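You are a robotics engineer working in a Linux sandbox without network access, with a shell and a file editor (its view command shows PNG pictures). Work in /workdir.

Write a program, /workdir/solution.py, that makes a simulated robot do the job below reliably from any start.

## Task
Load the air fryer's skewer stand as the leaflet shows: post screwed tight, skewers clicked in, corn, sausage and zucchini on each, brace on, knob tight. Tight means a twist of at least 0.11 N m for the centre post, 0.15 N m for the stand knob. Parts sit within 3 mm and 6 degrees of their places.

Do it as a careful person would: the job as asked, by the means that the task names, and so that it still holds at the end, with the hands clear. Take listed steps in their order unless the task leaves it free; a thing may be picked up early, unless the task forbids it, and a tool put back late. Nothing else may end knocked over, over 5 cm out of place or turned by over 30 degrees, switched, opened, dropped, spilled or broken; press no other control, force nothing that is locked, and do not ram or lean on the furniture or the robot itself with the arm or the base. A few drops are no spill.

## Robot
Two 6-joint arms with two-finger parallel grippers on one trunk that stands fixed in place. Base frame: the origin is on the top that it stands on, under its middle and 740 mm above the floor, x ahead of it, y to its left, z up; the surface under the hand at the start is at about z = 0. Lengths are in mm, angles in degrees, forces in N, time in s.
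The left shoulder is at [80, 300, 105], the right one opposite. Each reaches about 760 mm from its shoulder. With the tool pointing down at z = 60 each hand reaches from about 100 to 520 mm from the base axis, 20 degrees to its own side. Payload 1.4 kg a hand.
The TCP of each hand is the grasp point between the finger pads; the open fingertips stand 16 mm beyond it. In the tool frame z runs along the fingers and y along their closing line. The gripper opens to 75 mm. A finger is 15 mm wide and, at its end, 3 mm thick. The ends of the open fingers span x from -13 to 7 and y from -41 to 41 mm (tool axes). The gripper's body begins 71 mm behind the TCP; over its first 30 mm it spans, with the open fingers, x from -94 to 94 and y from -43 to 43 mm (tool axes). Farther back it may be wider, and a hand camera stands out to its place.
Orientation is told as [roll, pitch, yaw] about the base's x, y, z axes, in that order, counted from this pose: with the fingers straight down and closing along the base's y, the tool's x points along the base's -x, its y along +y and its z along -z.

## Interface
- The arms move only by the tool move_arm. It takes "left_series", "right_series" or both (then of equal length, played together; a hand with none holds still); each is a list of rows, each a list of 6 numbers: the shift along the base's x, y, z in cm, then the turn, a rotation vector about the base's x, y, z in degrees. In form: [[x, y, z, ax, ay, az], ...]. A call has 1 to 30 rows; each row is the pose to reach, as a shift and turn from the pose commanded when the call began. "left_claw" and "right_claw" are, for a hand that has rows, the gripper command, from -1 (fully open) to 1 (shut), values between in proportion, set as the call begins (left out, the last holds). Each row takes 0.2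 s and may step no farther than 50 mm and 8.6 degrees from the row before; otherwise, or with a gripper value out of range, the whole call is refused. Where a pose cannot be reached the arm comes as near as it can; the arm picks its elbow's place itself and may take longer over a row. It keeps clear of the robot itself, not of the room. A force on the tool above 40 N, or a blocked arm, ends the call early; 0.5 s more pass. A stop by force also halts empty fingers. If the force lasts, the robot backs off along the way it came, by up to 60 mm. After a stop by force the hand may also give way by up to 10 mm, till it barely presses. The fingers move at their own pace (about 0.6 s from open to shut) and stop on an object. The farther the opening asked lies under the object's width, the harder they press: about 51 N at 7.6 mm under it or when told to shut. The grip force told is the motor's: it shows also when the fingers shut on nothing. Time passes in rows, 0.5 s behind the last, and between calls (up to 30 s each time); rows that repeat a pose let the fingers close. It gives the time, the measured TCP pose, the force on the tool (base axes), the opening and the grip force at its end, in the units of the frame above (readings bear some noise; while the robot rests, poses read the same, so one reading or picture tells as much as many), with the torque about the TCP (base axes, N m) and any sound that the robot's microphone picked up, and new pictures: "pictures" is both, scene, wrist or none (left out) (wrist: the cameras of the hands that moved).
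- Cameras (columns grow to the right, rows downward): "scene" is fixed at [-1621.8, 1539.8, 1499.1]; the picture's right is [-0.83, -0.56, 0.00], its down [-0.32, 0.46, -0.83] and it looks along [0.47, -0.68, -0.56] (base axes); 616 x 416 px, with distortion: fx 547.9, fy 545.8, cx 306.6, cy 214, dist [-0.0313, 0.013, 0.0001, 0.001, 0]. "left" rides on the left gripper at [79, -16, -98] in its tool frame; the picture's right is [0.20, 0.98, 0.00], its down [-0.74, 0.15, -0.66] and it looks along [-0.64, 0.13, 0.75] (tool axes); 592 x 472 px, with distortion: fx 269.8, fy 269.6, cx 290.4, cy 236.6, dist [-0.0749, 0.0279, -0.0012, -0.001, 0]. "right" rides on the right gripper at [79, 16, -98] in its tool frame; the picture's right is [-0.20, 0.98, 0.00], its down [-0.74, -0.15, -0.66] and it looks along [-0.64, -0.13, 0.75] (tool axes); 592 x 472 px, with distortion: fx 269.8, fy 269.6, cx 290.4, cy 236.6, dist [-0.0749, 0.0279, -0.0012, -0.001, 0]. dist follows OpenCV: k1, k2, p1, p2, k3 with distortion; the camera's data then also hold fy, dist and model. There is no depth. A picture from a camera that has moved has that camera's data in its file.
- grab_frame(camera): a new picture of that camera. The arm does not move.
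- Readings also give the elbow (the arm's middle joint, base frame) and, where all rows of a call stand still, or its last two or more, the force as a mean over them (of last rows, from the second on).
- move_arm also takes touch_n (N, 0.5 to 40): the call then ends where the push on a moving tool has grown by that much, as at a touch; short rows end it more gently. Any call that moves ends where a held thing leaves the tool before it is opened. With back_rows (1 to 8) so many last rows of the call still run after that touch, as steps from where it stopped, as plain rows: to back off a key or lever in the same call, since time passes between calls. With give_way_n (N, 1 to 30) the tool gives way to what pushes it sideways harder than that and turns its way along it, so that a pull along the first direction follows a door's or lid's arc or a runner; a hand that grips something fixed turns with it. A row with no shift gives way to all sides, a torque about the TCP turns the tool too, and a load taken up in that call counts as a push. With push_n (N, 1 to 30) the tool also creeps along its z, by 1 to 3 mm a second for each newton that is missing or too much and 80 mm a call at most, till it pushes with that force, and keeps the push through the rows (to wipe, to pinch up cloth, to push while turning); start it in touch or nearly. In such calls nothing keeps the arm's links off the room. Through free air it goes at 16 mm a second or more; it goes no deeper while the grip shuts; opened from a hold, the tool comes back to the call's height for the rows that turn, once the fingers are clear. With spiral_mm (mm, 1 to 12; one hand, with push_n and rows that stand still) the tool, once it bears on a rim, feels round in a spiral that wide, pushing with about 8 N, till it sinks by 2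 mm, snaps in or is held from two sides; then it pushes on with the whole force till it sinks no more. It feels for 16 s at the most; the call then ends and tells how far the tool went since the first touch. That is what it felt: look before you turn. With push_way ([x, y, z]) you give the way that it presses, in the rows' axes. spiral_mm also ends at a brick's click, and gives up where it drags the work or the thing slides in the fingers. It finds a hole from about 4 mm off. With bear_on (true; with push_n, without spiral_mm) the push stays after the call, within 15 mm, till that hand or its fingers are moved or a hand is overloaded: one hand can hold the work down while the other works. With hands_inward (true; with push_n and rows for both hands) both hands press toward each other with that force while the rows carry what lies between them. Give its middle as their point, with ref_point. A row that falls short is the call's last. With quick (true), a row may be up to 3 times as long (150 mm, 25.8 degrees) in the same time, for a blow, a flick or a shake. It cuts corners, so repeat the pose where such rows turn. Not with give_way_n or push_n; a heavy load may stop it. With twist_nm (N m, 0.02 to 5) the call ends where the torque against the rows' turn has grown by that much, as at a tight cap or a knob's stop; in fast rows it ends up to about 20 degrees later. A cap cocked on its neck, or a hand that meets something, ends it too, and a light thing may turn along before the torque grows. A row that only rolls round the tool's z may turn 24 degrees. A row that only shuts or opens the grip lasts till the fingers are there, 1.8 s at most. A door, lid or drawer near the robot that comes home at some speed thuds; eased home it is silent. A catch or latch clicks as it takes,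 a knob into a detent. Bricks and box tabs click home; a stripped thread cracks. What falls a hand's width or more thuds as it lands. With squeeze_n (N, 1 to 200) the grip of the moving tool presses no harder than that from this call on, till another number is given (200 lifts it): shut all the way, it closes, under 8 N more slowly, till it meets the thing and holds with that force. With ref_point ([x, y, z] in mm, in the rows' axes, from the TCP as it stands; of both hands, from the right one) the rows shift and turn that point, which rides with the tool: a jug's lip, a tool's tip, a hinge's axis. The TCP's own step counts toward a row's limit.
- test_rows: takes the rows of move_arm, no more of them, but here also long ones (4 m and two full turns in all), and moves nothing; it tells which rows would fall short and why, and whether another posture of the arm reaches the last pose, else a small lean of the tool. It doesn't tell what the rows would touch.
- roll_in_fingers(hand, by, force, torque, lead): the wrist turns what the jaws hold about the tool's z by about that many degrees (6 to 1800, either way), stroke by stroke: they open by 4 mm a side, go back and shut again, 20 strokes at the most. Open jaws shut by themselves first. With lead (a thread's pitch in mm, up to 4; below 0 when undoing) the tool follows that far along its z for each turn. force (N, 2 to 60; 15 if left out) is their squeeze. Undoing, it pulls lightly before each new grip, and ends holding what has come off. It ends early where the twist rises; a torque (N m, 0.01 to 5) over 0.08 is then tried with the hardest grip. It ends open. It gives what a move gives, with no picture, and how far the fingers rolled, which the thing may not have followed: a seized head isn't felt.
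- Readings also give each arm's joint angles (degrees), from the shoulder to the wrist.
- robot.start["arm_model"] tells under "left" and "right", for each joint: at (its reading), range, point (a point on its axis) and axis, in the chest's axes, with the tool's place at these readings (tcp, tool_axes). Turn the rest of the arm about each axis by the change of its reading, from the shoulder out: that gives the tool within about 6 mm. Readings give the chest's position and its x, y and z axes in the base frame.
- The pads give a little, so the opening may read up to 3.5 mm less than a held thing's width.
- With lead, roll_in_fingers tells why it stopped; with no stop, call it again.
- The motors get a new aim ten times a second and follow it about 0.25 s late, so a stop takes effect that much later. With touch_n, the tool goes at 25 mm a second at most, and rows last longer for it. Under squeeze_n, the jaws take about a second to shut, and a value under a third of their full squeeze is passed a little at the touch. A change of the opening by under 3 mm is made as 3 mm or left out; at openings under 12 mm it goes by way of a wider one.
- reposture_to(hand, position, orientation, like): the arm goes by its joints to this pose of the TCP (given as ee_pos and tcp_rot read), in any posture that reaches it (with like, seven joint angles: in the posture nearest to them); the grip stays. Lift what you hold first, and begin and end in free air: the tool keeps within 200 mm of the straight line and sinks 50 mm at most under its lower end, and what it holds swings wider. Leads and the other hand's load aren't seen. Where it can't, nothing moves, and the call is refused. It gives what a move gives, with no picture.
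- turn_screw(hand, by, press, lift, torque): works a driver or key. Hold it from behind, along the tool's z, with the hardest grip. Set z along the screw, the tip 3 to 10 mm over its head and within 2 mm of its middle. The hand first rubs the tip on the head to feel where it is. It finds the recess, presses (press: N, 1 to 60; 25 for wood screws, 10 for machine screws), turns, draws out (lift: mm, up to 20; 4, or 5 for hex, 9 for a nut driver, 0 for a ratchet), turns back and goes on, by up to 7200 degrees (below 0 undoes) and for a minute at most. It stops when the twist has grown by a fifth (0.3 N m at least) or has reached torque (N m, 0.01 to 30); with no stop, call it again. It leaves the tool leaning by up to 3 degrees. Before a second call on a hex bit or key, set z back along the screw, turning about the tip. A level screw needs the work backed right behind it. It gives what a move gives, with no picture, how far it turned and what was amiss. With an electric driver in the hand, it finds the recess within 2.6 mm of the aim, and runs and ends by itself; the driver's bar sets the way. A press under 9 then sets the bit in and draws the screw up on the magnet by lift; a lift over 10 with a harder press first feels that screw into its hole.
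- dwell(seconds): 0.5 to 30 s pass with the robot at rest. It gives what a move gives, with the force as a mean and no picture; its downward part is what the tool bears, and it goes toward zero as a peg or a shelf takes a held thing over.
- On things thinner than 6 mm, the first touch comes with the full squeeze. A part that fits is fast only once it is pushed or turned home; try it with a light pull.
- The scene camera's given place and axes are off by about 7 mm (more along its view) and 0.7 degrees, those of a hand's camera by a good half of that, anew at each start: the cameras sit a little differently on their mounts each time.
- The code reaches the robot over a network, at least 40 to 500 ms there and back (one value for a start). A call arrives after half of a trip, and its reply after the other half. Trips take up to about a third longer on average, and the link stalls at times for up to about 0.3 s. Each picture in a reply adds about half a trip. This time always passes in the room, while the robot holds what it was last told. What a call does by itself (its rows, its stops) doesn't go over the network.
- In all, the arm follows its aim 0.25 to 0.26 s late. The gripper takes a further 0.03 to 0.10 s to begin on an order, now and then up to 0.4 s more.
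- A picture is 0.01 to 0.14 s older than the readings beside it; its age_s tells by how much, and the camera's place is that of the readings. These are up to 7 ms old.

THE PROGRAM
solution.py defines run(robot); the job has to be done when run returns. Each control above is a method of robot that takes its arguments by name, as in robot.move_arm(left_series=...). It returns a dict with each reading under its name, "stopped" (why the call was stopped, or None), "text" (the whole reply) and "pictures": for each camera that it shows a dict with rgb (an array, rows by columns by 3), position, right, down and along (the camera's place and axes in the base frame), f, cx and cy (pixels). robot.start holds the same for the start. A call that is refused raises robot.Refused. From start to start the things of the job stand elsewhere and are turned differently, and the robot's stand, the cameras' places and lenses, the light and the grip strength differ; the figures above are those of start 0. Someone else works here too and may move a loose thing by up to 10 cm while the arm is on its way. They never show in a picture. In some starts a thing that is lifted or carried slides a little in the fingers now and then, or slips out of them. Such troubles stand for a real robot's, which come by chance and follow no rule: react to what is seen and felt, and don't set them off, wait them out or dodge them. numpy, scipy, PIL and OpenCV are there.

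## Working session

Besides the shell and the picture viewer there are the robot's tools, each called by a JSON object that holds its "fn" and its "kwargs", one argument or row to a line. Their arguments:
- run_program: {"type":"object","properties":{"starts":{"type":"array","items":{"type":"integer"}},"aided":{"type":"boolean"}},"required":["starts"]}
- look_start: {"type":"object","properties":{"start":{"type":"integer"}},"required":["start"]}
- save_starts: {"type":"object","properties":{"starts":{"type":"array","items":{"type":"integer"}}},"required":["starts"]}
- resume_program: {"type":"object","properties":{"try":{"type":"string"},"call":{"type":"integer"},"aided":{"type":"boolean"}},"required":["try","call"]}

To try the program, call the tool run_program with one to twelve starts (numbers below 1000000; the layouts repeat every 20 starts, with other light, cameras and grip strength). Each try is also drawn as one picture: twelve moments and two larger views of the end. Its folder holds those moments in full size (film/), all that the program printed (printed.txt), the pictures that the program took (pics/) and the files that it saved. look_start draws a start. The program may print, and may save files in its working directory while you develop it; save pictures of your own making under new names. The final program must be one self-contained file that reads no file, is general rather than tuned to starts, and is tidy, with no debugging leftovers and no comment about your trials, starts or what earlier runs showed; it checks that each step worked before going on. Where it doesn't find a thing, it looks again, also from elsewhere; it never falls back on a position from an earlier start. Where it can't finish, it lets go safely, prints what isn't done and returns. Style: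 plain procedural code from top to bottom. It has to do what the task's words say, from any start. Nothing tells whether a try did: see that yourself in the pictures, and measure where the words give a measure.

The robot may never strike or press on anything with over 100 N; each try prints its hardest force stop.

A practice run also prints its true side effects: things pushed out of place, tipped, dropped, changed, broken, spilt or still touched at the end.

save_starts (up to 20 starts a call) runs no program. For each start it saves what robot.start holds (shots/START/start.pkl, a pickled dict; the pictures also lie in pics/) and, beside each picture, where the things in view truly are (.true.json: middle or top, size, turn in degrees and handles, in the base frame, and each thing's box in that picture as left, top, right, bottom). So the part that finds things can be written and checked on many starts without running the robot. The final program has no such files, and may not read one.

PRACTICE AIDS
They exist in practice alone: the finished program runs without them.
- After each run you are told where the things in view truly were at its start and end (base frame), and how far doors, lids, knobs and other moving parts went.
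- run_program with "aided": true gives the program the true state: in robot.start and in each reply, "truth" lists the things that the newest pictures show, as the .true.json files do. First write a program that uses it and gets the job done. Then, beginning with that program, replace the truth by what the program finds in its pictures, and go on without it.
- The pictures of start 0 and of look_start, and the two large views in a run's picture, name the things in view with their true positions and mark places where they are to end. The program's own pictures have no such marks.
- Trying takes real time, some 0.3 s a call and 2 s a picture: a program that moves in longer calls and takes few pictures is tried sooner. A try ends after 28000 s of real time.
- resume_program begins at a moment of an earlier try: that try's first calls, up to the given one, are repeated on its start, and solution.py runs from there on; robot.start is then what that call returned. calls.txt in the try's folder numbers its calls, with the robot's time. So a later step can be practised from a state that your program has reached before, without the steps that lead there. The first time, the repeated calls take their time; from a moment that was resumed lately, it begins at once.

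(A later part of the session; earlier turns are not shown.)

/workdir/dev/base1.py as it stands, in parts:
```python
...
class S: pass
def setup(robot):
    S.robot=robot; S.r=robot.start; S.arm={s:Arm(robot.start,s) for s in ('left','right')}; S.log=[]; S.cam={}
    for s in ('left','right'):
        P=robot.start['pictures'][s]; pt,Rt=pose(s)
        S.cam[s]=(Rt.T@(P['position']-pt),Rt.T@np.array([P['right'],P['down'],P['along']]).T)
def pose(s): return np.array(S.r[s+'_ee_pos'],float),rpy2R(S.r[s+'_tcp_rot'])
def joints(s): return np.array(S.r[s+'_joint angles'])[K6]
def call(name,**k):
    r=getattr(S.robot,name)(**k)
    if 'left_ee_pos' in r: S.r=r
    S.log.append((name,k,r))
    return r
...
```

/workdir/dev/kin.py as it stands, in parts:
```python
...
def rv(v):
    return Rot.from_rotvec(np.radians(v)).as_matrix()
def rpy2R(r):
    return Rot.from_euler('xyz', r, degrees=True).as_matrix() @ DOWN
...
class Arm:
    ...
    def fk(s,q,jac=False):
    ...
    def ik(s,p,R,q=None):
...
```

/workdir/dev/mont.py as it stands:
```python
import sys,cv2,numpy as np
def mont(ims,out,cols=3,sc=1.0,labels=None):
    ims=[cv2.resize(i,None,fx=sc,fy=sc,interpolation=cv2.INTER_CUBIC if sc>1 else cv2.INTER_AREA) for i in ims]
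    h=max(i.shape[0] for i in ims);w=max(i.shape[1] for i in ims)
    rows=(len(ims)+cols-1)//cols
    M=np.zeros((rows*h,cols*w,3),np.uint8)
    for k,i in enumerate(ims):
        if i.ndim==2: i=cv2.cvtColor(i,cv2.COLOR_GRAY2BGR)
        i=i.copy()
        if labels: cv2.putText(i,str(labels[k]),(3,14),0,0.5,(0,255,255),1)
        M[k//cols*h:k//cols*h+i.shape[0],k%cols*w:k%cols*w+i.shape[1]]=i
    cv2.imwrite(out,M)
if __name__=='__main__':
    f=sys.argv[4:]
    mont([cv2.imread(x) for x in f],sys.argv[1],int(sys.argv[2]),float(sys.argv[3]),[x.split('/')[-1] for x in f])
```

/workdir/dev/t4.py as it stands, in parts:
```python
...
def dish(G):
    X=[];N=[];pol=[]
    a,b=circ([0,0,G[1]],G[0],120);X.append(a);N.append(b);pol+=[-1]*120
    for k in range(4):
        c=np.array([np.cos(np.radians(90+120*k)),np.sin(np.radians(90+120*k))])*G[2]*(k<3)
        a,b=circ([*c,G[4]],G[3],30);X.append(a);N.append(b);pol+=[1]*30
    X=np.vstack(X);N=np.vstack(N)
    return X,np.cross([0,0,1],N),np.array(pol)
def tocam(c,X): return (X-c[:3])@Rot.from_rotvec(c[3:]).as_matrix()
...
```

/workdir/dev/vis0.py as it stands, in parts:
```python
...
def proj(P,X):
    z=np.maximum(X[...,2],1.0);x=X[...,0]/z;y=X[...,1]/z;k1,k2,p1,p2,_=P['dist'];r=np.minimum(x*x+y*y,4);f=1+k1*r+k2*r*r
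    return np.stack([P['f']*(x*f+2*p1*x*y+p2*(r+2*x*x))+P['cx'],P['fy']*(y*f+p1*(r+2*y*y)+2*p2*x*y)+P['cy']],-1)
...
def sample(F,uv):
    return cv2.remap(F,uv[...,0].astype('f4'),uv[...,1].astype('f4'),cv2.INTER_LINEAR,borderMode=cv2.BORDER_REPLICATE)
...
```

View /workdir/pics/a.png

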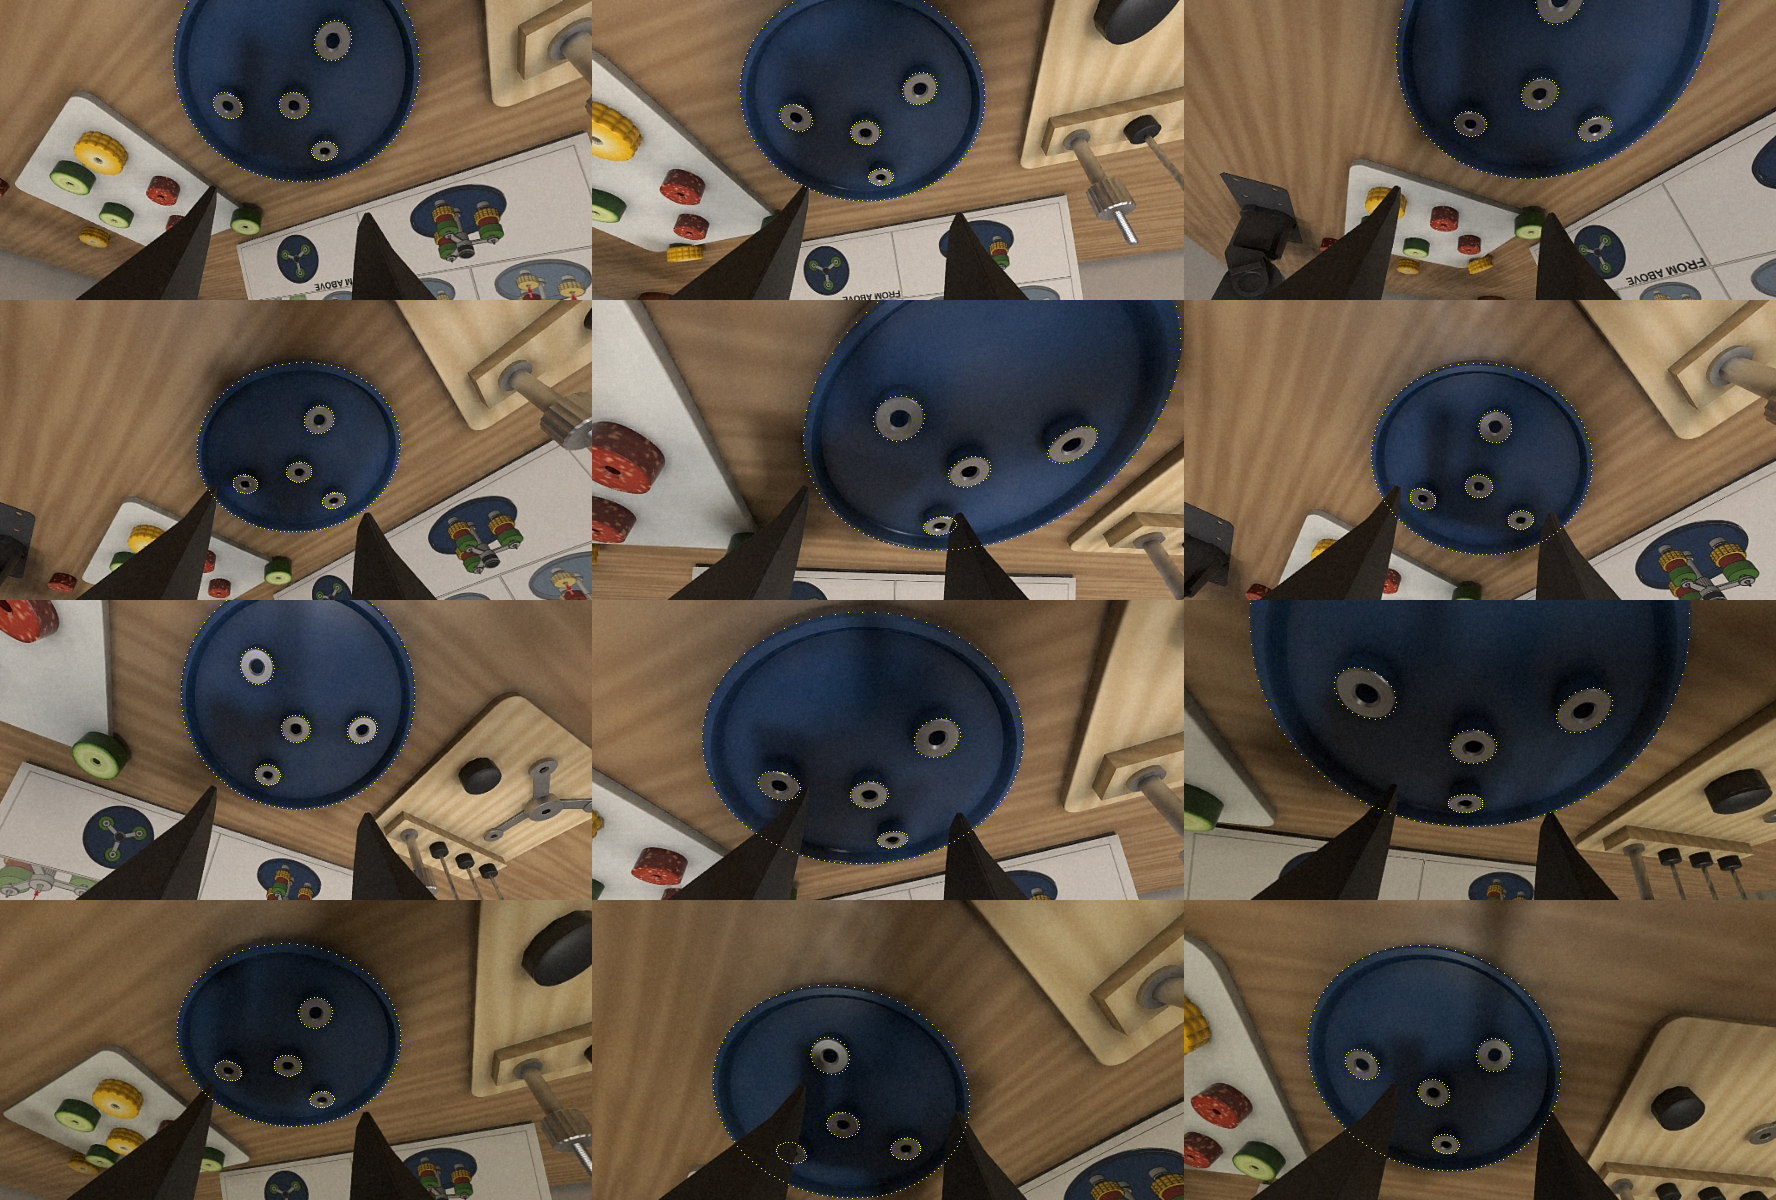

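```bash
cd /workdir/dev && cat > t5.py <<'EOF'
from t4 import *
import json,sys
GAM=float(sys.argv[1])
def search2(F,uv,n,w,dirn):
    t=np.arange(-w-1,w+1.01,0.5)
    v=sample(F,uv[:,None]+t[None,:,None]*n[:,None])
    g=v[:,3:-1]-v[:,1:-3]+0.5*(v[:,4:]-v[:,:-4]); t=t[2:-2]
    g=np.einsum('ntc,nc->nt',g,dirn)
    k=np.clip(np.argmax(g,1),1,len(t)-2); i=np.arange(len(k))
    a,b,c=g[i,k-1],g[i,k],g[i,k+1]
    return t[k]+0.25*np.clip((a-c)/np.minimum(a-2*b+c,-1e-6),-2,2),b*((b>=a)&(b>=c))
def meas2(P,F,c,G,w):
    X,T,pol=dish(G); uv=proj(P,tocam(c,X)); t=proj(P,tocam(c,X+T*.1))-uv; t/=np.linalg.norm(t,axis=1)[:,None]
    n=np.c_[-t[:,1],t[:,0]]
    d,s=search2(F,uv,n,w,pol[:,None]*np.array([-1,0,.6]))
    ok=(s>0.02*(1 if GAM==1 else .3))&(sample(M,uv[None])[0]<.5)&(uv[:,0]>3)&(uv[:,0]<588)&(uv[:,1]>3)
    return uv+d[:,None]*n,n,ok
from scipy.sparse import lil_matrix
out={}
for st in (0,8):
    O=pickle.load(open('cal.pkl','rb'))[st]
    L=[r for n,k,r in pickle.load(open(f'../runs/003_start{st}/log.pkl','rb')) if 'left' in r.get('pictures',{}) and 'left_ee_pos' in r and r['left_ee_pos'][2]<=170]
    t=[t for t in json.load(open(f'../shots/{st}/pics/000_scene.true.json'))['things'] if t['name']=='drip dish'][0]
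    D=np.r_[t['centre'][:2],0];RD=rv([0,0,t['yaw']])
    V=[[r['pictures']['left'],cv2.GaussianBlur((r['pictures']['left']['rgb'].astype('f4')/255)**GAM,(0,0),.8),np.r_[RD.T@(o[3]-D),Rot.from_matrix(RD.T@o[4]).as_rotvec()]] for r,o in zip(L,O)]
    G=np.array([90,15,52,11.3,18,3.7,17.]); K=np.zeros(3)
    for it in range(4):
        def PK(P,K): return dict(P,f=P['f']*(1+K[0]/100),fy=P['fy']*(1+K[0]/100),dist=P['dist']+[K[1]/100,K[2]/100,0,0,0])
        Ms=[meas2(PK(P,K),F,c,G,2) for P,F,c in V]
        def one(i,x,c):
            g=G.copy();g[1:4]=x[:3];m=Ms[i]
            return (((proj(PK(V[i][0],x[3:6]),tocam(c,dish(g)[0]))-m[0])*m[1]).sum(1))[m[2]]
        x=np.r_[G[1:4],K];n=len(V);H=np.zeros((6+6*n,6+6*n));b=np.zeros(6+6*n);allr=[]
        for i in range(n):
            z=np.r_[x,V[i][2]];r0=one(i,z[:6],z[6:]);J=np.array([(one(i,(z+e)[:6],(z+e)[6:])-r0)/1e-5 for e in np.eye(12)*1e-5]).T
            w=1/(1+(r0/.4)**2);ix=np.r_[0:6,6+6*i:12+6*i];H[np.ix_(ix,ix)]+=J.T@(J*w[:,None]);b[ix]+=J.T@(w*r0);allr.append(r0)
        if len(sys.argv)<3: H[3:6,3:6]+=np.eye(3)*1e9
        d=-np.linalg.solve(H,b);G[1:4]+=d[:3];K+=d[3:6]
        for i in range(n):V[i][2]=V[i][2]+d[6+6*i:12+6*i]
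    print(st,G,K,np.median(np.abs(np.concatenate(allr))))
    out[st]=[(o[0],o[1],o[2],RD@v[2][:3]+D,RD@Rot.from_rotvec(v[2][3:]).as_matrix(),o[5],o[6],o[7]) for o,v in zip(O,V)]
pickle.dump(out,open('cal2.pkl','wb'))
EOF
python3 t5.py 2.2 f;python3 t5.py 1 f; python3 t5.py 2.2; python3 t5.py 1
cat > t6.py <<'EOF'
from vis0 import *
from scipy.optimize import least_squares
out=pickle.load(open('cal2.pkl','rb'))
for st,O in out.items():
    d=pickle.load(open(f'../shots/{st}/start.pkl','rb'));A=Arm(d,'left')
    Q=np.array([A.ik(np.array(o[1]),rpy2R(o[2]),np.array(o[0])[[0,1,3,4,5,6]])[0] for o in O])
    sg=np.sign(np.diff(Q,axis=0,prepend=Q[:1]*0))
    Rc0=rpy2R(O[0][2]).T@O[0][6];pc0=rpy2R(O[0][2]).T@(O[0][5]-O[0][1])
    for mode in (0,1,2):
        def res(x,full=False):
            E=[]
            for o,q,s in zip(O,Q,sg):
                p,R,J=A.fk(q,True)
                dq=x[:6]+(x[15:21]*s if mode else 0)
                if mode==2:
                    dq=dq+x[21:27]*(q-Q.mean(0))/50
                p,R=A.fk(q+dq)
                pc=p+R@(pc0+x[6:9]);Rc=R@rv(x[9:12])@Rc0
                Rw=rv([0,0,x[14]]);c=np.array([280,0,0])
                pm=Rw@(o[3]-c)+c+[x[12],x[13],0];Rm=Rw@o[4]
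                tp=lambda p,R:p+R@np.array([0,0,140.])
                E.append(np.r_[tp(pc,Rc)-tp(pm,Rm),Rot.from_matrix(Rc@Rm.T).as_rotvec(degrees=True)*2])
            E=np.array(E)[2:]
            if full: return E
            return np.r_[E.ravel()/.5,x[:6]/3,x[6:9]/4,x[9:12]/.4,x[12:15]/.3,x[15:]/1]
        s=least_squares(res,np.zeros(27),loss='soft_l1')
        x=s.x;E=res(x,True);print(st,mode,'off',x[:6],'mount',x[6:12],'dish',x[12:15],'\n    bl',x[15:21],'gain',x[21:27],'\n    rms',1.48*np.median(np.abs(E),0)/[1,1,1,2,2,2],np.abs(E).max(0))
EOF
python3 t6.py
```

```text
0 [90.   15.76 51.98 10.66 18.    3.7  17.  ] [-0.28  0.04 -0.1 ] 0.1377455464283065
8 [90.   15.74 51.96 10.71 18.    3.7  17.  ] [-0.17 -0.23  0.04] 0.1471774803964236
0 [90.   15.4  52.01 10.91 18.    3.7  17.  ] [0.44 0.17 0.04] 0.10782702294350766
8 [90.   15.35 51.99 10.95 18.    3.7  17.  ] [ 0.51 -0.15  0.21] 0.11910509088412877
0 [90.   15.68 51.97 10.66 18.    3.7  17.  ] [-0.  0. -0.] 0.13668048661719404
8 [90.   15.72 51.97 10.71 18.    3.7  17.  ] [ 0. -0. -0.] 0.14693984637526603
0 [90.   15.51 52.02 10.91 18.    3.7  17.  ] [0. 0. 0.] 0.10787438306451513
8 [90.   15.51 52.03 10.96 18.    3.7  17.  ] [ 0. -0. -0.] 0.12285872592067298
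0 0 off [ 3.22 -0.82  0.72 -4.08  0.89  2.43] mount [-1.59 -1.15 -0.72 -0.15  0.35 -0.01] dish [  0.64 -10.82  -3.39] 
    bl [0. 0. 0. 0. 0. 0.] gain [0. 0. 0. 0. 0. 0.] 
    rms [0.62 0.6  0.79 0.14 0.22 0.21] [1.12 1.79 1.8  0.79 0.96 0.79]
0 1 off [ 3.25 -0.74  0.86 -4.27  0.91  2.56] mount [-1.76 -1.12 -1.71 -0.14  0.31 -0.01] dish [  0.63 -10.95  -3.3 ] 
    bl [-0.12  0.03 -0.05 -0.05 -0.12 -0.13] gain [0. 0. 0. 0. 0. 0.] 
    rms [0.39 0.51 0.58 0.12 0.12 0.13] [1.54 0.77 1.33 0.59 0.86 0.78]
0 2 off [ 2.37 -2.8   2.45 -3.72  0.92  2.74] mount [-1.46 -1.02  1.66 -0.14  0.19 -0.01] dish [ 0.3  -0.29 -2.26] 
    bl [-0.14 -0.04 -0.03 -0.05 -0.11 -0.16] gain [ 1.51  1.96 -0.37 -0.87 -0.64  0.09] 
    rms [0.44 0.44 0.47 0.25 0.16 0.12] [1.36 0.62 1.23 1.49 0.9  0.84]
8 0 off [ 0.52  0.13  0.02 -0.22  0.52 -3.32] mount [-2.89  1.65  2.67 -0.01  0.05  0.01] dish [-0.02  0.11 -1.33] 
    bl [0. 0. 0. 0. 0. 0.] gain [0. 0. 0. 0. 0. 0.] 
    rms [0.96 0.74 0.69 0.18 0.08 0.3 ] [2.96 1.77 1.17 1.57 2.85 2.12]
8 1 off [ 0.49  0.3   0.28 -0.59  0.5  -3.06] mount [-3.09  1.59  0.59 -0.03 -0.04  0.01] dish [ 0.17 -0.13 -1.03] 
    bl [-0.18 -0.05 -0.01 -0.05 -0.1  -0.21] gain [0. 0. 0. 0. 0. 0.] 
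    rms [0.53 0.46 0.53 0.1  0.11 0.11] [2.86 2.64 1.25 1.56 2.66 2.3 ]
8 2 off [ 0.52  0.23 -0.2   0.01  0.51 -2.99] mount [-2.84  1.65  3.15 -0.01 -0.13  0.01] dish [ 0.08 -0.02 -1.  ] 
    bl [-0.17 -0.08  0.01 -0.01 -0.1  -0.22] gain [-0.09  0.22 -0.3  -0.92 -0.43  0.02] 
    rms [0.42 0.38 0.51 0.09 0.11 0.12] [2.67 2.7  1.32 1.49 2.47 2.39]
```

```bash
cd /workdir/dev && cat > ex3.py <<'EOF'
def run(robot):
    setup(robot)
    s='left';A=S.arm[s]
    S.qc=A.ik(*pose(s))[0]
    out=[]
    def rd():
        return A.ik(*pose(s),joints(s))[0]
    def cmd(qs,tag,**k):
        p0,R0=A.fk(S.qc)
        rows=[list(np.r_[(p-p0)/10,Rot.from_matrix(R@R0.T).as_rotvec(degrees=True)]) for p,R in map(A.fk,qs)]
        r=call('move_arm',left_series=rows,**k); S.qc=np.array(qs[-1])
        out.append((tag,S.qc.copy(),rd(),r['left_ee_pos'],r['left_wrist_force'],r['left_ft_torque'],r['clock']))
    def ramp(q1,n,tag): cmd([S.qc+(q1-S.qc)*(i+1)/n for i in range(n)],tag)
    ramp(A.ik(np.array([330,295,200.]),rpy2R([0,-15,0]))[0],6,'go')
    q0=A.ik(np.array([290,20,130.]),rpy2R([0,-15,-50]))[0]
    ramp(A.ik(np.array([290,20,190.]),rpy2R([0,-15,-50]))[0],20,'go')
    ramp(q0,6,'go')
    sg=np.array([1,1,-1,1,1,1])
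    for d,n in ((1,25),(-1,45),(1,35)):
        for i in range(n): ramp(S.qc+0.06*d*sg,1,'creep')
    for i in range(3):
        call('dwell',seconds=5); out.append(('dwell',S.qc.copy(),rd(),S.r['left_ee_pos'],S.r['left_wrist_force'],S.r['left_ft_torque'],S.r['clock']))
    rng=np.random.default_rng(1)
    db=np.array([.27,.65,.55,.43,.42,.44])
    for n in (2,6,20):
        for i in range(16):
            ramp(q0+rng.uniform(1,2,6)*rng.choice([-1,1],6),1,'pre')
            ramp(q0+rng.uniform(-.3,.3,6),n,'ramp%d'%n)
    for tag,amp,hold,n in (('d1',2.5,1,16),('d2',2.0,2,12),('d3',3.5,1,28),('d4',1.6,1,10)):
        for i in range(14):
            c=q0+rng.uniform(-1,1,6); a=db*amp*sg
            cmd([c+a*(-1)**k*(1-.7*k/n) for k in range(n) for _ in range(hold)]+[c],tag)
    pickle.dump(out,open('fr.pkl','wb'))
EOF
cat kin.py base1.py ex3.py > ../solution.py
```

```text
(no output)
```

{"fn": "run_program", "kwargs": {
  "starts": [3,5,11]
}}

```text
start 3: the program ran to its end; ended at 563 s after 263 calls; force stops 0; side effects: none; picture: runs/004_start3/film.png
truly, at the start (base frame, mm): drip dish middle [302.0, 19.0, 9.0], turned -92.0 degrees; corn wheel middle [162.0, -75.0, 9.0], turned 138.0 degrees; corn wheel middle [330.0, -217.0, 19.0], turned 35.0 degrees; corn wheel middle [249.0, -376.0, 9.0], turned -47.0 degrees; sausage piece middle [327.0, -138.0, 19.0], turned 53.0 degrees; sausage piece middle [395.0, -277.0, 19.0], turned -177.0 degrees; zucchini round middle [255.0, -211.0, 19.0], turned -70.0 degrees; zucchini round middle [385.0, -382.0, 9.0], turned 147.0 degrees; zucchini round middle [394.0, -139.0, 19.0], turned 172.0 degrees; three-armed brace middle [293.0, 305.0, 16.0], turned -90.0 degrees; centre post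 middle [370.0, 209.0, 66.0], turned -90.0 degrees; skewer middle [370.0, 341.0, 61.0], turned -90.0 degrees; skewer middle [370.0, 297.0, 61.0], turned -90.0 degrees; skewer middle [370.0, 253.0, 61.0], turned -90.0 degrees; stand knob middle [424.0, 206.0, 15.0], turned 35.0 degrees; skewer board middle [320.0, 275.0, 12.0], turned -90.0 degrees
truly, at the end (base frame, mm): drip dish middle [302.0, 19.0, 9.0], turned -92.0 degrees; corn wheel middle [162.0, -75.0, 9.0], turned 138.0 degrees; corn wheel middle [330.0, -217.0, 19.0], turned 35.0 degrees; corn wheel middle [249.0, -376.0, 9.0], turned -47.0 degrees; sausage piece middle [327.0, -138.0, 19.0], turned 53.0 degrees; sausage piece middle [395.0, -277.0, 19.0], turned -177.0 degrees; zucchini round middle [255.0, -211.0, 19.0], turned -70.0 degrees; zucchini round middle [385.0, -382.0, 9.0], turned 147.0 degrees; zucchini round middle [394.0, -139.0, 19.0], turned 172.0 degrees; three-armed brace middle [293.0, 305.0, 16.0], turned -90.0 degrees; centre post middle [370.0, 209.0, 66.0], turned -90.0 degrees; skewer middle [370.0, 341.0, 61.0], turned -90.0 degrees; skewer middle [370.0, 297.0, 61.0], turned -90.0 degrees; skewer middle [370.0, 253.0, 61.0], turned -90.0 degrees; stand knob middle [424.0, 206.0, 15.0], turned 35.0 degrees; vegetable board middle [325.0, -210.0, 5.0], turned -90.0 degrees

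start 5: the program ran to its end; ended at 527 s after 263 calls; force stops 0; side effects: none; picture: runs/004_start5/film.png
truly, at the start (base frame, mm): drip dish middle [307.0, 81.0, 9.0], turned -87.0 degrees; corn wheel middle [258.0, -89.0, 19.0], turned -84.0 degrees; corn wheel middle [323.0, -159.0, 19.0], turned -132.0 degrees; corn wheel middle [420.0, -165.0, 19.0], turned 40.0 degrees; sausage piece middle [327.0, -88.0, 19.0], turned 53.0 degrees; sausage piece middle [439.0, -308.0, 9.0], turned -54.0 degrees; zucchini round middle [255.0, -161.0, 19.0], turned -70.0 degrees; zucchini round middle [309.0, -288.0, 15.0], turned 178.0 degrees; zucchini round middle [420.0, -60.0, 19.0], turned -140.0 degrees; three-armed brace middle [250.0, 416.0, 18.0], turned 173.0 degrees; centre post middle [370.0, 259.0, 66.0], turned -90.0 degrees; skewer middle [370.0, 391.0, 61.0], turned -90.0 degrees; skewer middle [370.0, 347.0, 61.0], turned -90.0 degrees; skewer middle [370.0, 303.0, 61.0], turned -90.0 degrees; stand knob middle [377.0, 213.0, 15.0], turned 17.0 degrees; skewer board middle [320.0, 325.0, 12.0], turned -90.0 degrees
truly, at the end (base frame, mm): drip dish middle [307.0, 81.0, 9.0], turned -87.0 degrees; corn wheel middle [258.0, -89.0, 19.0], turned -84.0 degrees; corn wheel middle [323.0, -159.0, 19.0], turned -132.0 degrees; corn wheel middle [420.0, -165.0, 19.0], turned 40.0 degrees; sausage piece middle [327.0, -88.0, 19.0], turned 53.0 degrees; sausage piece middle [439.0, -308.0, 9.0], turned -54.0 degrees; zucchini round middle [255.0, -161.0, 19.0], turned -70.0 degrees; zucchini round middle [309.0, -288.0, 15.0], turned 178.0 degrees; zucchini round middle [420.0, -60.0, 19.0], turned -140.0 degrees; three-armed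 brace middle [250.0, 416.0, 18.0], turned 173.0 degrees; centre post middle [370.0, 259.0, 66.0], turned -90.0 degrees; skewer middle [370.0, 391.0, 61.0], turned -90.0 degrees; skewer middle [370.0, 347.0, 61.0], turned -90.0 degrees; skewer middle [370.0, 303.0, 61.0], turned -90.0 degrees; stand knob middle [377.0, 213.0, 15.0], turned 17.0 degrees; vegetable board middle [325.0, -160.0, 5.0], turned -90.0 degrees

start 11: the program ran to its end; ended at 529 s after 263 calls; force stops 0; side effects: none; picture: runs/004_start11/film.png
truly, at the start (base frame, mm): drip dish middle [258.0, -12.0, 9.0], turned -93.0 degrees; corn wheel middle [208.0, -189.0, 19.0], turned -84.0 degrees; corn wheel middle [321.0, -305.0, 19.0], turned 138.0 degrees; corn wheel middle [398.0, -292.0, 15.0], turned -90.0 degrees; sausage piece middle [277.0, -188.0, 19.0], turned 53.0 degrees; zucchini round middle [205.0, -261.0, 19.0], turned -70.0 degrees; zucchini round middle [338.0, -417.0, 9.0], turned -174.0 degrees; zucchini round middle [344.0, -149.0, 19.0], turned 10.0 degrees; three-armed brace middle [230.0, 266.0, 16.0], turned -173.0 degrees; centre post middle [320.0, 159.0, 66.0], turned -90.0 degrees; skewer middle [320.0, 291.0, 61.0], turned -90.0 degrees; skewer middle [320.0, 247.0, 61.0], turned -90.0 degrees; skewer middle [320.0, 203.0, 61.0], turned -90.0 degrees; vegetable board middle [275.0, -260.0, 5.0], turned -90.0 degrees; skewer board middle [270.0, 225.0, 12.0], turned -90.0 degrees; skewer stand leaflet middle [515.0, -15.0, 133.0], turned -88.0 degrees
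truly, at the end (base frame, mm): drip dish middle [258.0, -12.0, 9.0], turned -93.0 degrees; corn wheel middle [208.0, -189.0, 19.0], turned -84.0 degrees; corn wheel middle [321.0, -305.0, 19.0], turned 138.0 degrees; corn wheel middle [398.0, -292.0, 15.0], turned -90.0 degrees; sausage piece middle [277.0, -188.0, 19.0], turned 53.0 degrees; zucchini round middle [205.0, -261.0, 19.0], turned -70.0 degrees; zucchini round middle [338.0, -417.0, 9.0], turned -174.0 degrees; zucchini round middle [344.0, -149.0, 19.0], turned 10.0 degrees; three-armed brace middle [230.0, 266.0, 16.0], turned -173.0 degrees; centre post middle [320.0, 159.0, 66.0], turned -90.0 degrees; skewer middle [320.0, 291.0, 61.0], turned -90.0 degrees; skewer middle [320.0, 247.0, 61.0], turned -90.0 degrees; skewer middle [320.0, 203.0, 61.0], turned -90.0 degrees; stand knob middle [235.0, 163.0, 19.0], turned 90.0 degrees; vegetable board middle [275.0, -260.0, 5.0], turned -90.0 degrees; skewer stand leaflet middle [515.0, -15.0, 133.0], turned -88.0 degrees
```

```bash
cd /workdir/dev; cat > plot.py <<'EOF'
import cv2,numpy as np
def plot(series,w=560,h=300,title='',dots=False):
    im=np.full((h,w,3),255,np.uint8)
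    X=np.concatenate([s[0] for s in series]);Y=np.concatenate([s[1] for s in series])
    x0,x1,y0,y1=X.min(),X.max(),Y.min(),Y.max()
    cols=[(200,0,0),(0,0,220),(0,150,0),(150,0,150),(0,150,200),(0,0,0)]
    for k,(x,y) in enumerate(series):
        p=np.c_[10+(np.array(x)-x0)/(x1-x0+1e-9)*(w-20),h-10-(np.array(y)-y0)/(y1-y0+1e-9)*(h-30)].astype(np.int32)
        if not dots: cv2.polylines(im,[p],False,cols[k%6],1,cv2.LINE_AA)
        for u in p: cv2.circle(im,tuple(map(int,u)),1+dots,cols[k%6],-1)
    cv2.putText(im,f'{title} x[{x0:.2f},{x1:.2f}] y[{y0:.2f},{y1:.2f}]',(5,13),0,.45,(0,0,0))
    return im
EOF
cat > t7.py <<'EOF'
from vis0 import *
from plot import plot
from mont import mont
import glob
ims=[]
for f in sorted(glob.glob('../runs/004*/fr.pkl')):
    O=pickle.load(open(f,'rb'));print(f)
    A=Arm(pickle.load(open('../shots/%s/start.pkl'%f.split('start')[1].split('/')[0],'rb')),'left')
    c=np.array([o[1] for o in O if o[0] in('creep','dwell')]);q=np.array([o[2] for o in O if o[0] in ('creep','dwell')])
    for j in range(5): ims.append(plot([(c[:,j],q[:,j])],360,300,'j%d'%j))
    for tag in ('ramp2','ramp6','ramp20'):
        E=np.array([o[2]-o[1] for o in O if o[0]==tag]);D=np.array([np.sign(b[1]-a[1]) for a,b in zip(O,O[1:]) if b[0]==tag])
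        db=-((E-E.mean(0))*D).mean(0)/(D.var(0)); r=E+db*D; r-=r.mean(0)
        J=A.fk(O[5][1],True)[2][:3]
        print(tag,'db',db,'sd',r.std(0),'tip',(r@J.T).std(0))
    for tag in ('d1','d2','d3','d4'):
        E=np.array([o[2]-o[1] for o in O if o[0]==tag]);print(tag,'mean',E.mean(0),'sd',E.std(0),'tip',(E@J.T).std(0))
mont(ims,'../pics/a.png',5)
EOF
python3 t7.py
```

```text
../runs/004_start11/fr.pkl
ramp2 db [0.31 0.58 0.49 0.44 0.35 0.37] sd [0.13 0.28 0.24 0.23 0.15 0.13] tip [0.71 0.92 1.49]
ramp6 db [0.28 0.61 0.52 0.33 0.35 0.39] sd [0.09 0.15 0.19 0.14 0.14 0.13] tip [0.41 0.75 1.01]
ramp20 db [0.29 0.56 0.49 0.25 0.32 0.36] sd [0.09 0.14 0.17 0.14 0.16 0.11] tip [0.66 0.64 0.95]
d1 mean [0.17 0.14 0.03 0.02 0.07 0.07] sd [0.08 0.08 0.08 0.14 0.1  0.12] tip [0.47 0.47 0.44]
d2 mean [ 0.13  0.2  -0.05  0.04  0.03  0.09] sd [0.06 0.11 0.18 0.17 0.08 0.08] tip [0.52 0.5  0.87]
d3 mean [ 0.17  0.22 -0.14  0.14  0.08  0.08] sd [0.08 0.09 0.14 0.11 0.11 0.1 ] tip [0.22 0.47 0.37]
d4 mean [ 0.16  0.21 -0.18  0.09  0.13  0.14] sd [0.08 0.14 0.08 0.1  0.11 0.1 ] tip [0.51 0.43 0.85]
../runs/004_start3/fr.pkl
ramp2 db [0.31 0.55 0.48 0.38 0.39 0.43] sd [0.09 0.23 0.22 0.15 0.12 0.11] tip [0.49 0.85 1.54]
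ramp6 db [0.25 0.6  0.49 0.39 0.37 0.39] sd [0.1  0.17 0.22 0.17 0.11 0.14] tip [0.63 0.53 1.38]
ramp20 db [0.21 0.59 0.44 0.26 0.41 0.4 ] sd [0.08 0.15 0.13 0.12 0.14 0.14] tip [0.59 0.61 0.91]
d1 mean [ 0.18  0.06  0.16 -0.03  0.06  0.02] sd [0.06 0.1  0.1  0.08 0.1  0.11] tip [0.43 0.32 0.43]
d2 mean [ 0.16  0.14 -0.03  0.06  0.02  0.02] sd [0.07 0.09 0.18 0.2  0.09 0.09] tip [0.46 0.49 0.83]
d3 mean [ 0.21  0.19 -0.05  0.06  0.07  0.06] sd [0.06 0.09 0.16 0.16 0.1  0.11] tip [0.42 0.41 0.46]
d4 mean [ 0.19  0.15 -0.19  0.13  0.05  0.08] sd [0.08 0.26 0.23 0.13 0.04 0.1 ] tip [0.81 0.79 0.87]
../runs/004_start5/fr.pkl
ramp2 db [0.24 0.57 0.45 0.38 0.26 0.42] sd [0.09 0.19 0.26 0.19 0.12 0.14] tip [0.54 0.78 1.44]
ramp6 db [0.22 0.59 0.49 0.41 0.31 0.41] sd [0.09 0.17 0.15 0.23 0.15 0.12] tip [0.48 0.5  1.09]
ramp20 db [0.24 0.64 0.42 0.3  0.3  0.45] sd [0.08 0.16 0.25 0.21 0.09 0.1 ] tip [0.56 0.47 1.  ]
d1 mean [ 0.14  0.16  0.05 -0.02  0.12  0.05] sd [0.05 0.08 0.12 0.12 0.06 0.06] tip [0.35 0.34 0.29]
d2 mean [ 0.13  0.21 -0.13  0.15  0.13  0.07] sd [0.06 0.13 0.16 0.12 0.08 0.09] tip [0.47 0.42 0.71]
d3 mean [ 0.19  0.22 -0.12  0.07  0.16  0.1 ] sd [0.04 0.1  0.17 0.14 0.08 0.06] tip [0.34 0.48 0.29]
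d4 mean [ 0.15  0.23 -0.2   0.15  0.1   0.11] sd [0.08 0.22 0.16 0.11 0.09 0.09] tip [0.46 0.57 1.12]
```

View /workdir/pics/a.png

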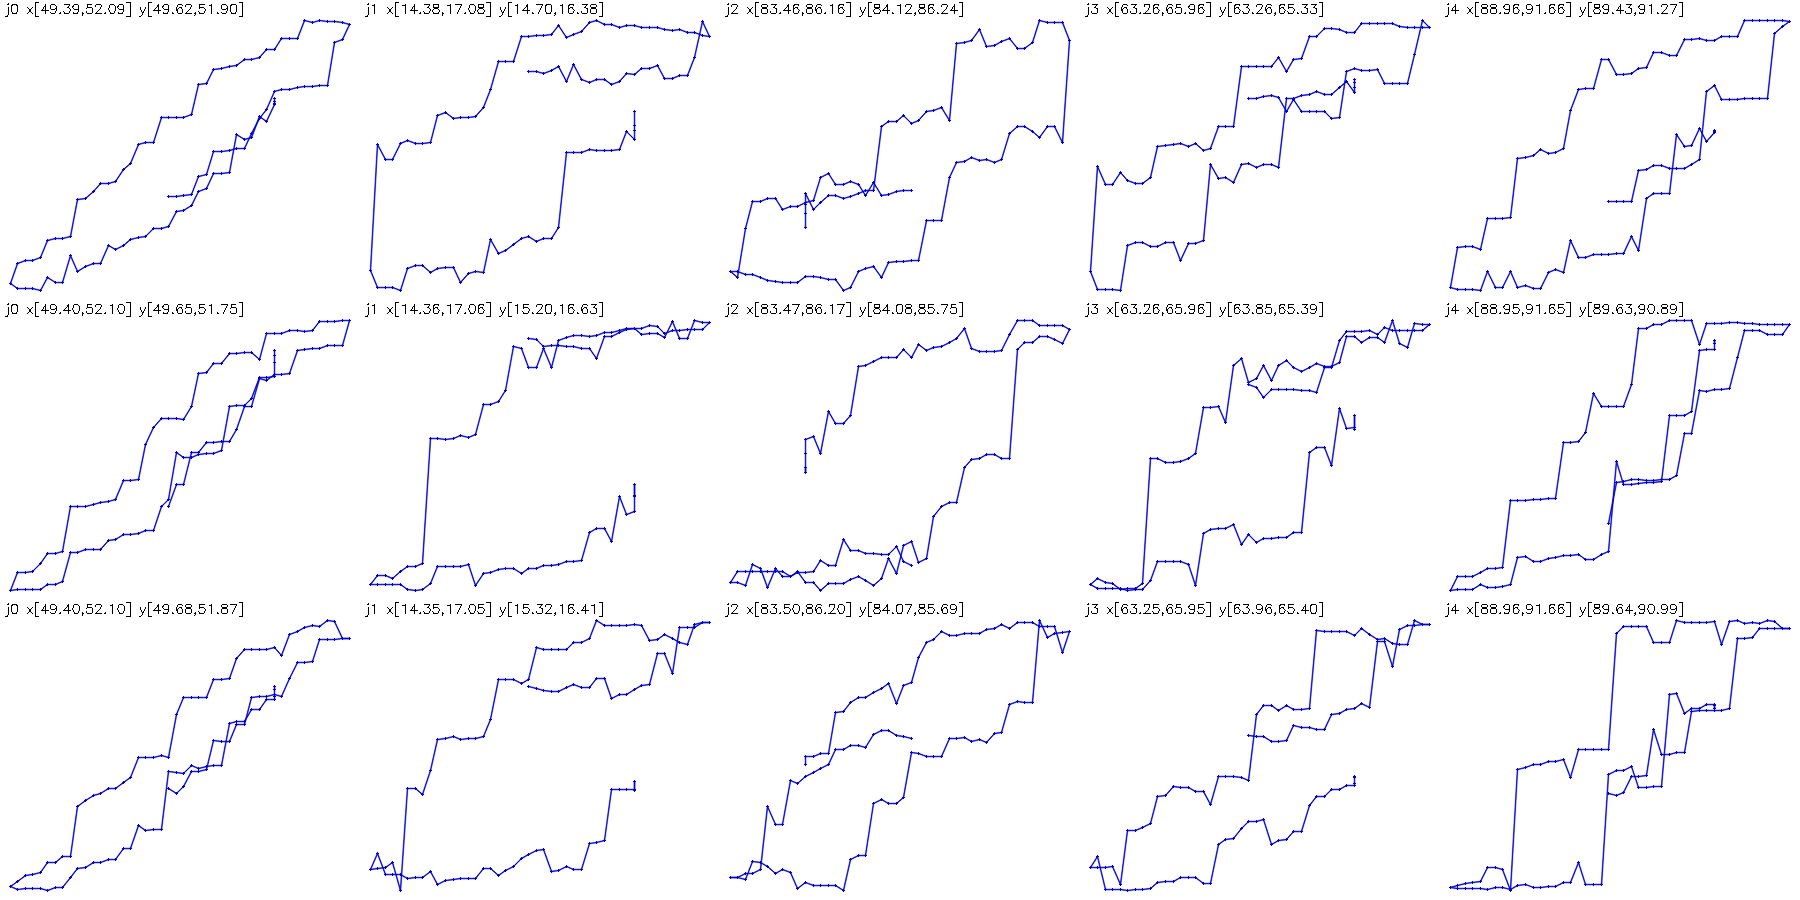

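```bash
cd /workdir/dev; cat > t8.py <<'EOF'
from vis0 import *
import glob
from mont import mont
for f in sorted(glob.glob('../runs/004*/fr.pkl')):
    O=pickle.load(open(f,'rb'))
    A=Arm(pickle.load(open('../shots/%s/start.pkl'%f.split('start')[1].split('/')[0],'rb')),'left')
    T=[];E=[]
    for o in O[3:]:
        J=A.fk(o[2],True)[2]
        T.append(J[:3].T@np.array(o[4])*180/np.pi/1000+J[3:].T@np.array(o[5]));E.append(np.radians(o[1]-o[2]))
    T=np.array(T);E=np.array(E)
    print(np.array([np.polyfit(E[:,j],T[:,j],1)[0] for j in range(6)]),np.array([np.corrcoef(E[:,j],T[:,j])[0,1] for j in range(6)]),np.array([np.polyfit(E[:,j],T[:,j],1)[1] for j in range(6)]))
P='../runs/003_start8/pics/'
ims=[]
for n in ('172','179'):
    a=cv2.imread(P+n+'_left.png');a=(255*(a/255.)**.5).astype('uint8')[160:472,30:510]
    a=cv2.resize(a,None,fx=3,fy=3,interpolation=cv2.INTER_CUBIC)
    for x in range(40,510,20):
        cv2.putText(a,str(x),((x-30)*3-10,10),0,.35,(0,0,255))
        for y in range(160,472,20):
            cv2.circle(a,((x-30)*3+1,(y-160)*3+1),1,(0,255,255),-1); cv2.putText(a,str(y),(0,(y-160)*3+5),0,.35,(0,0,255))
    ims.append(a)
mont(ims,'../pics/a.png',1)
EOF
python3 t8.py
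```

```text
[-32.72   8.95 -79.57  29.67   2.13  -6.48] [-0.62  0.19 -0.67  0.27  0.12 -0.67] [-0.04  0.12 -0.05  0.01  0.01 -0.01]
[-28.46  11.85 -87.09  31.99   2.54  -6.33] [-0.5   0.25 -0.73  0.29  0.14 -0.69] [-0.03  0.12 -0.07 -0.02 -0.   -0.  ]
[-25.76  12.44 -79.48  28.13   2.99  -6.13] [-0.43  0.29 -0.6   0.27  0.17 -0.67] [-0.03  0.1  -0.05 -0.02  0.   -0.  ]
```

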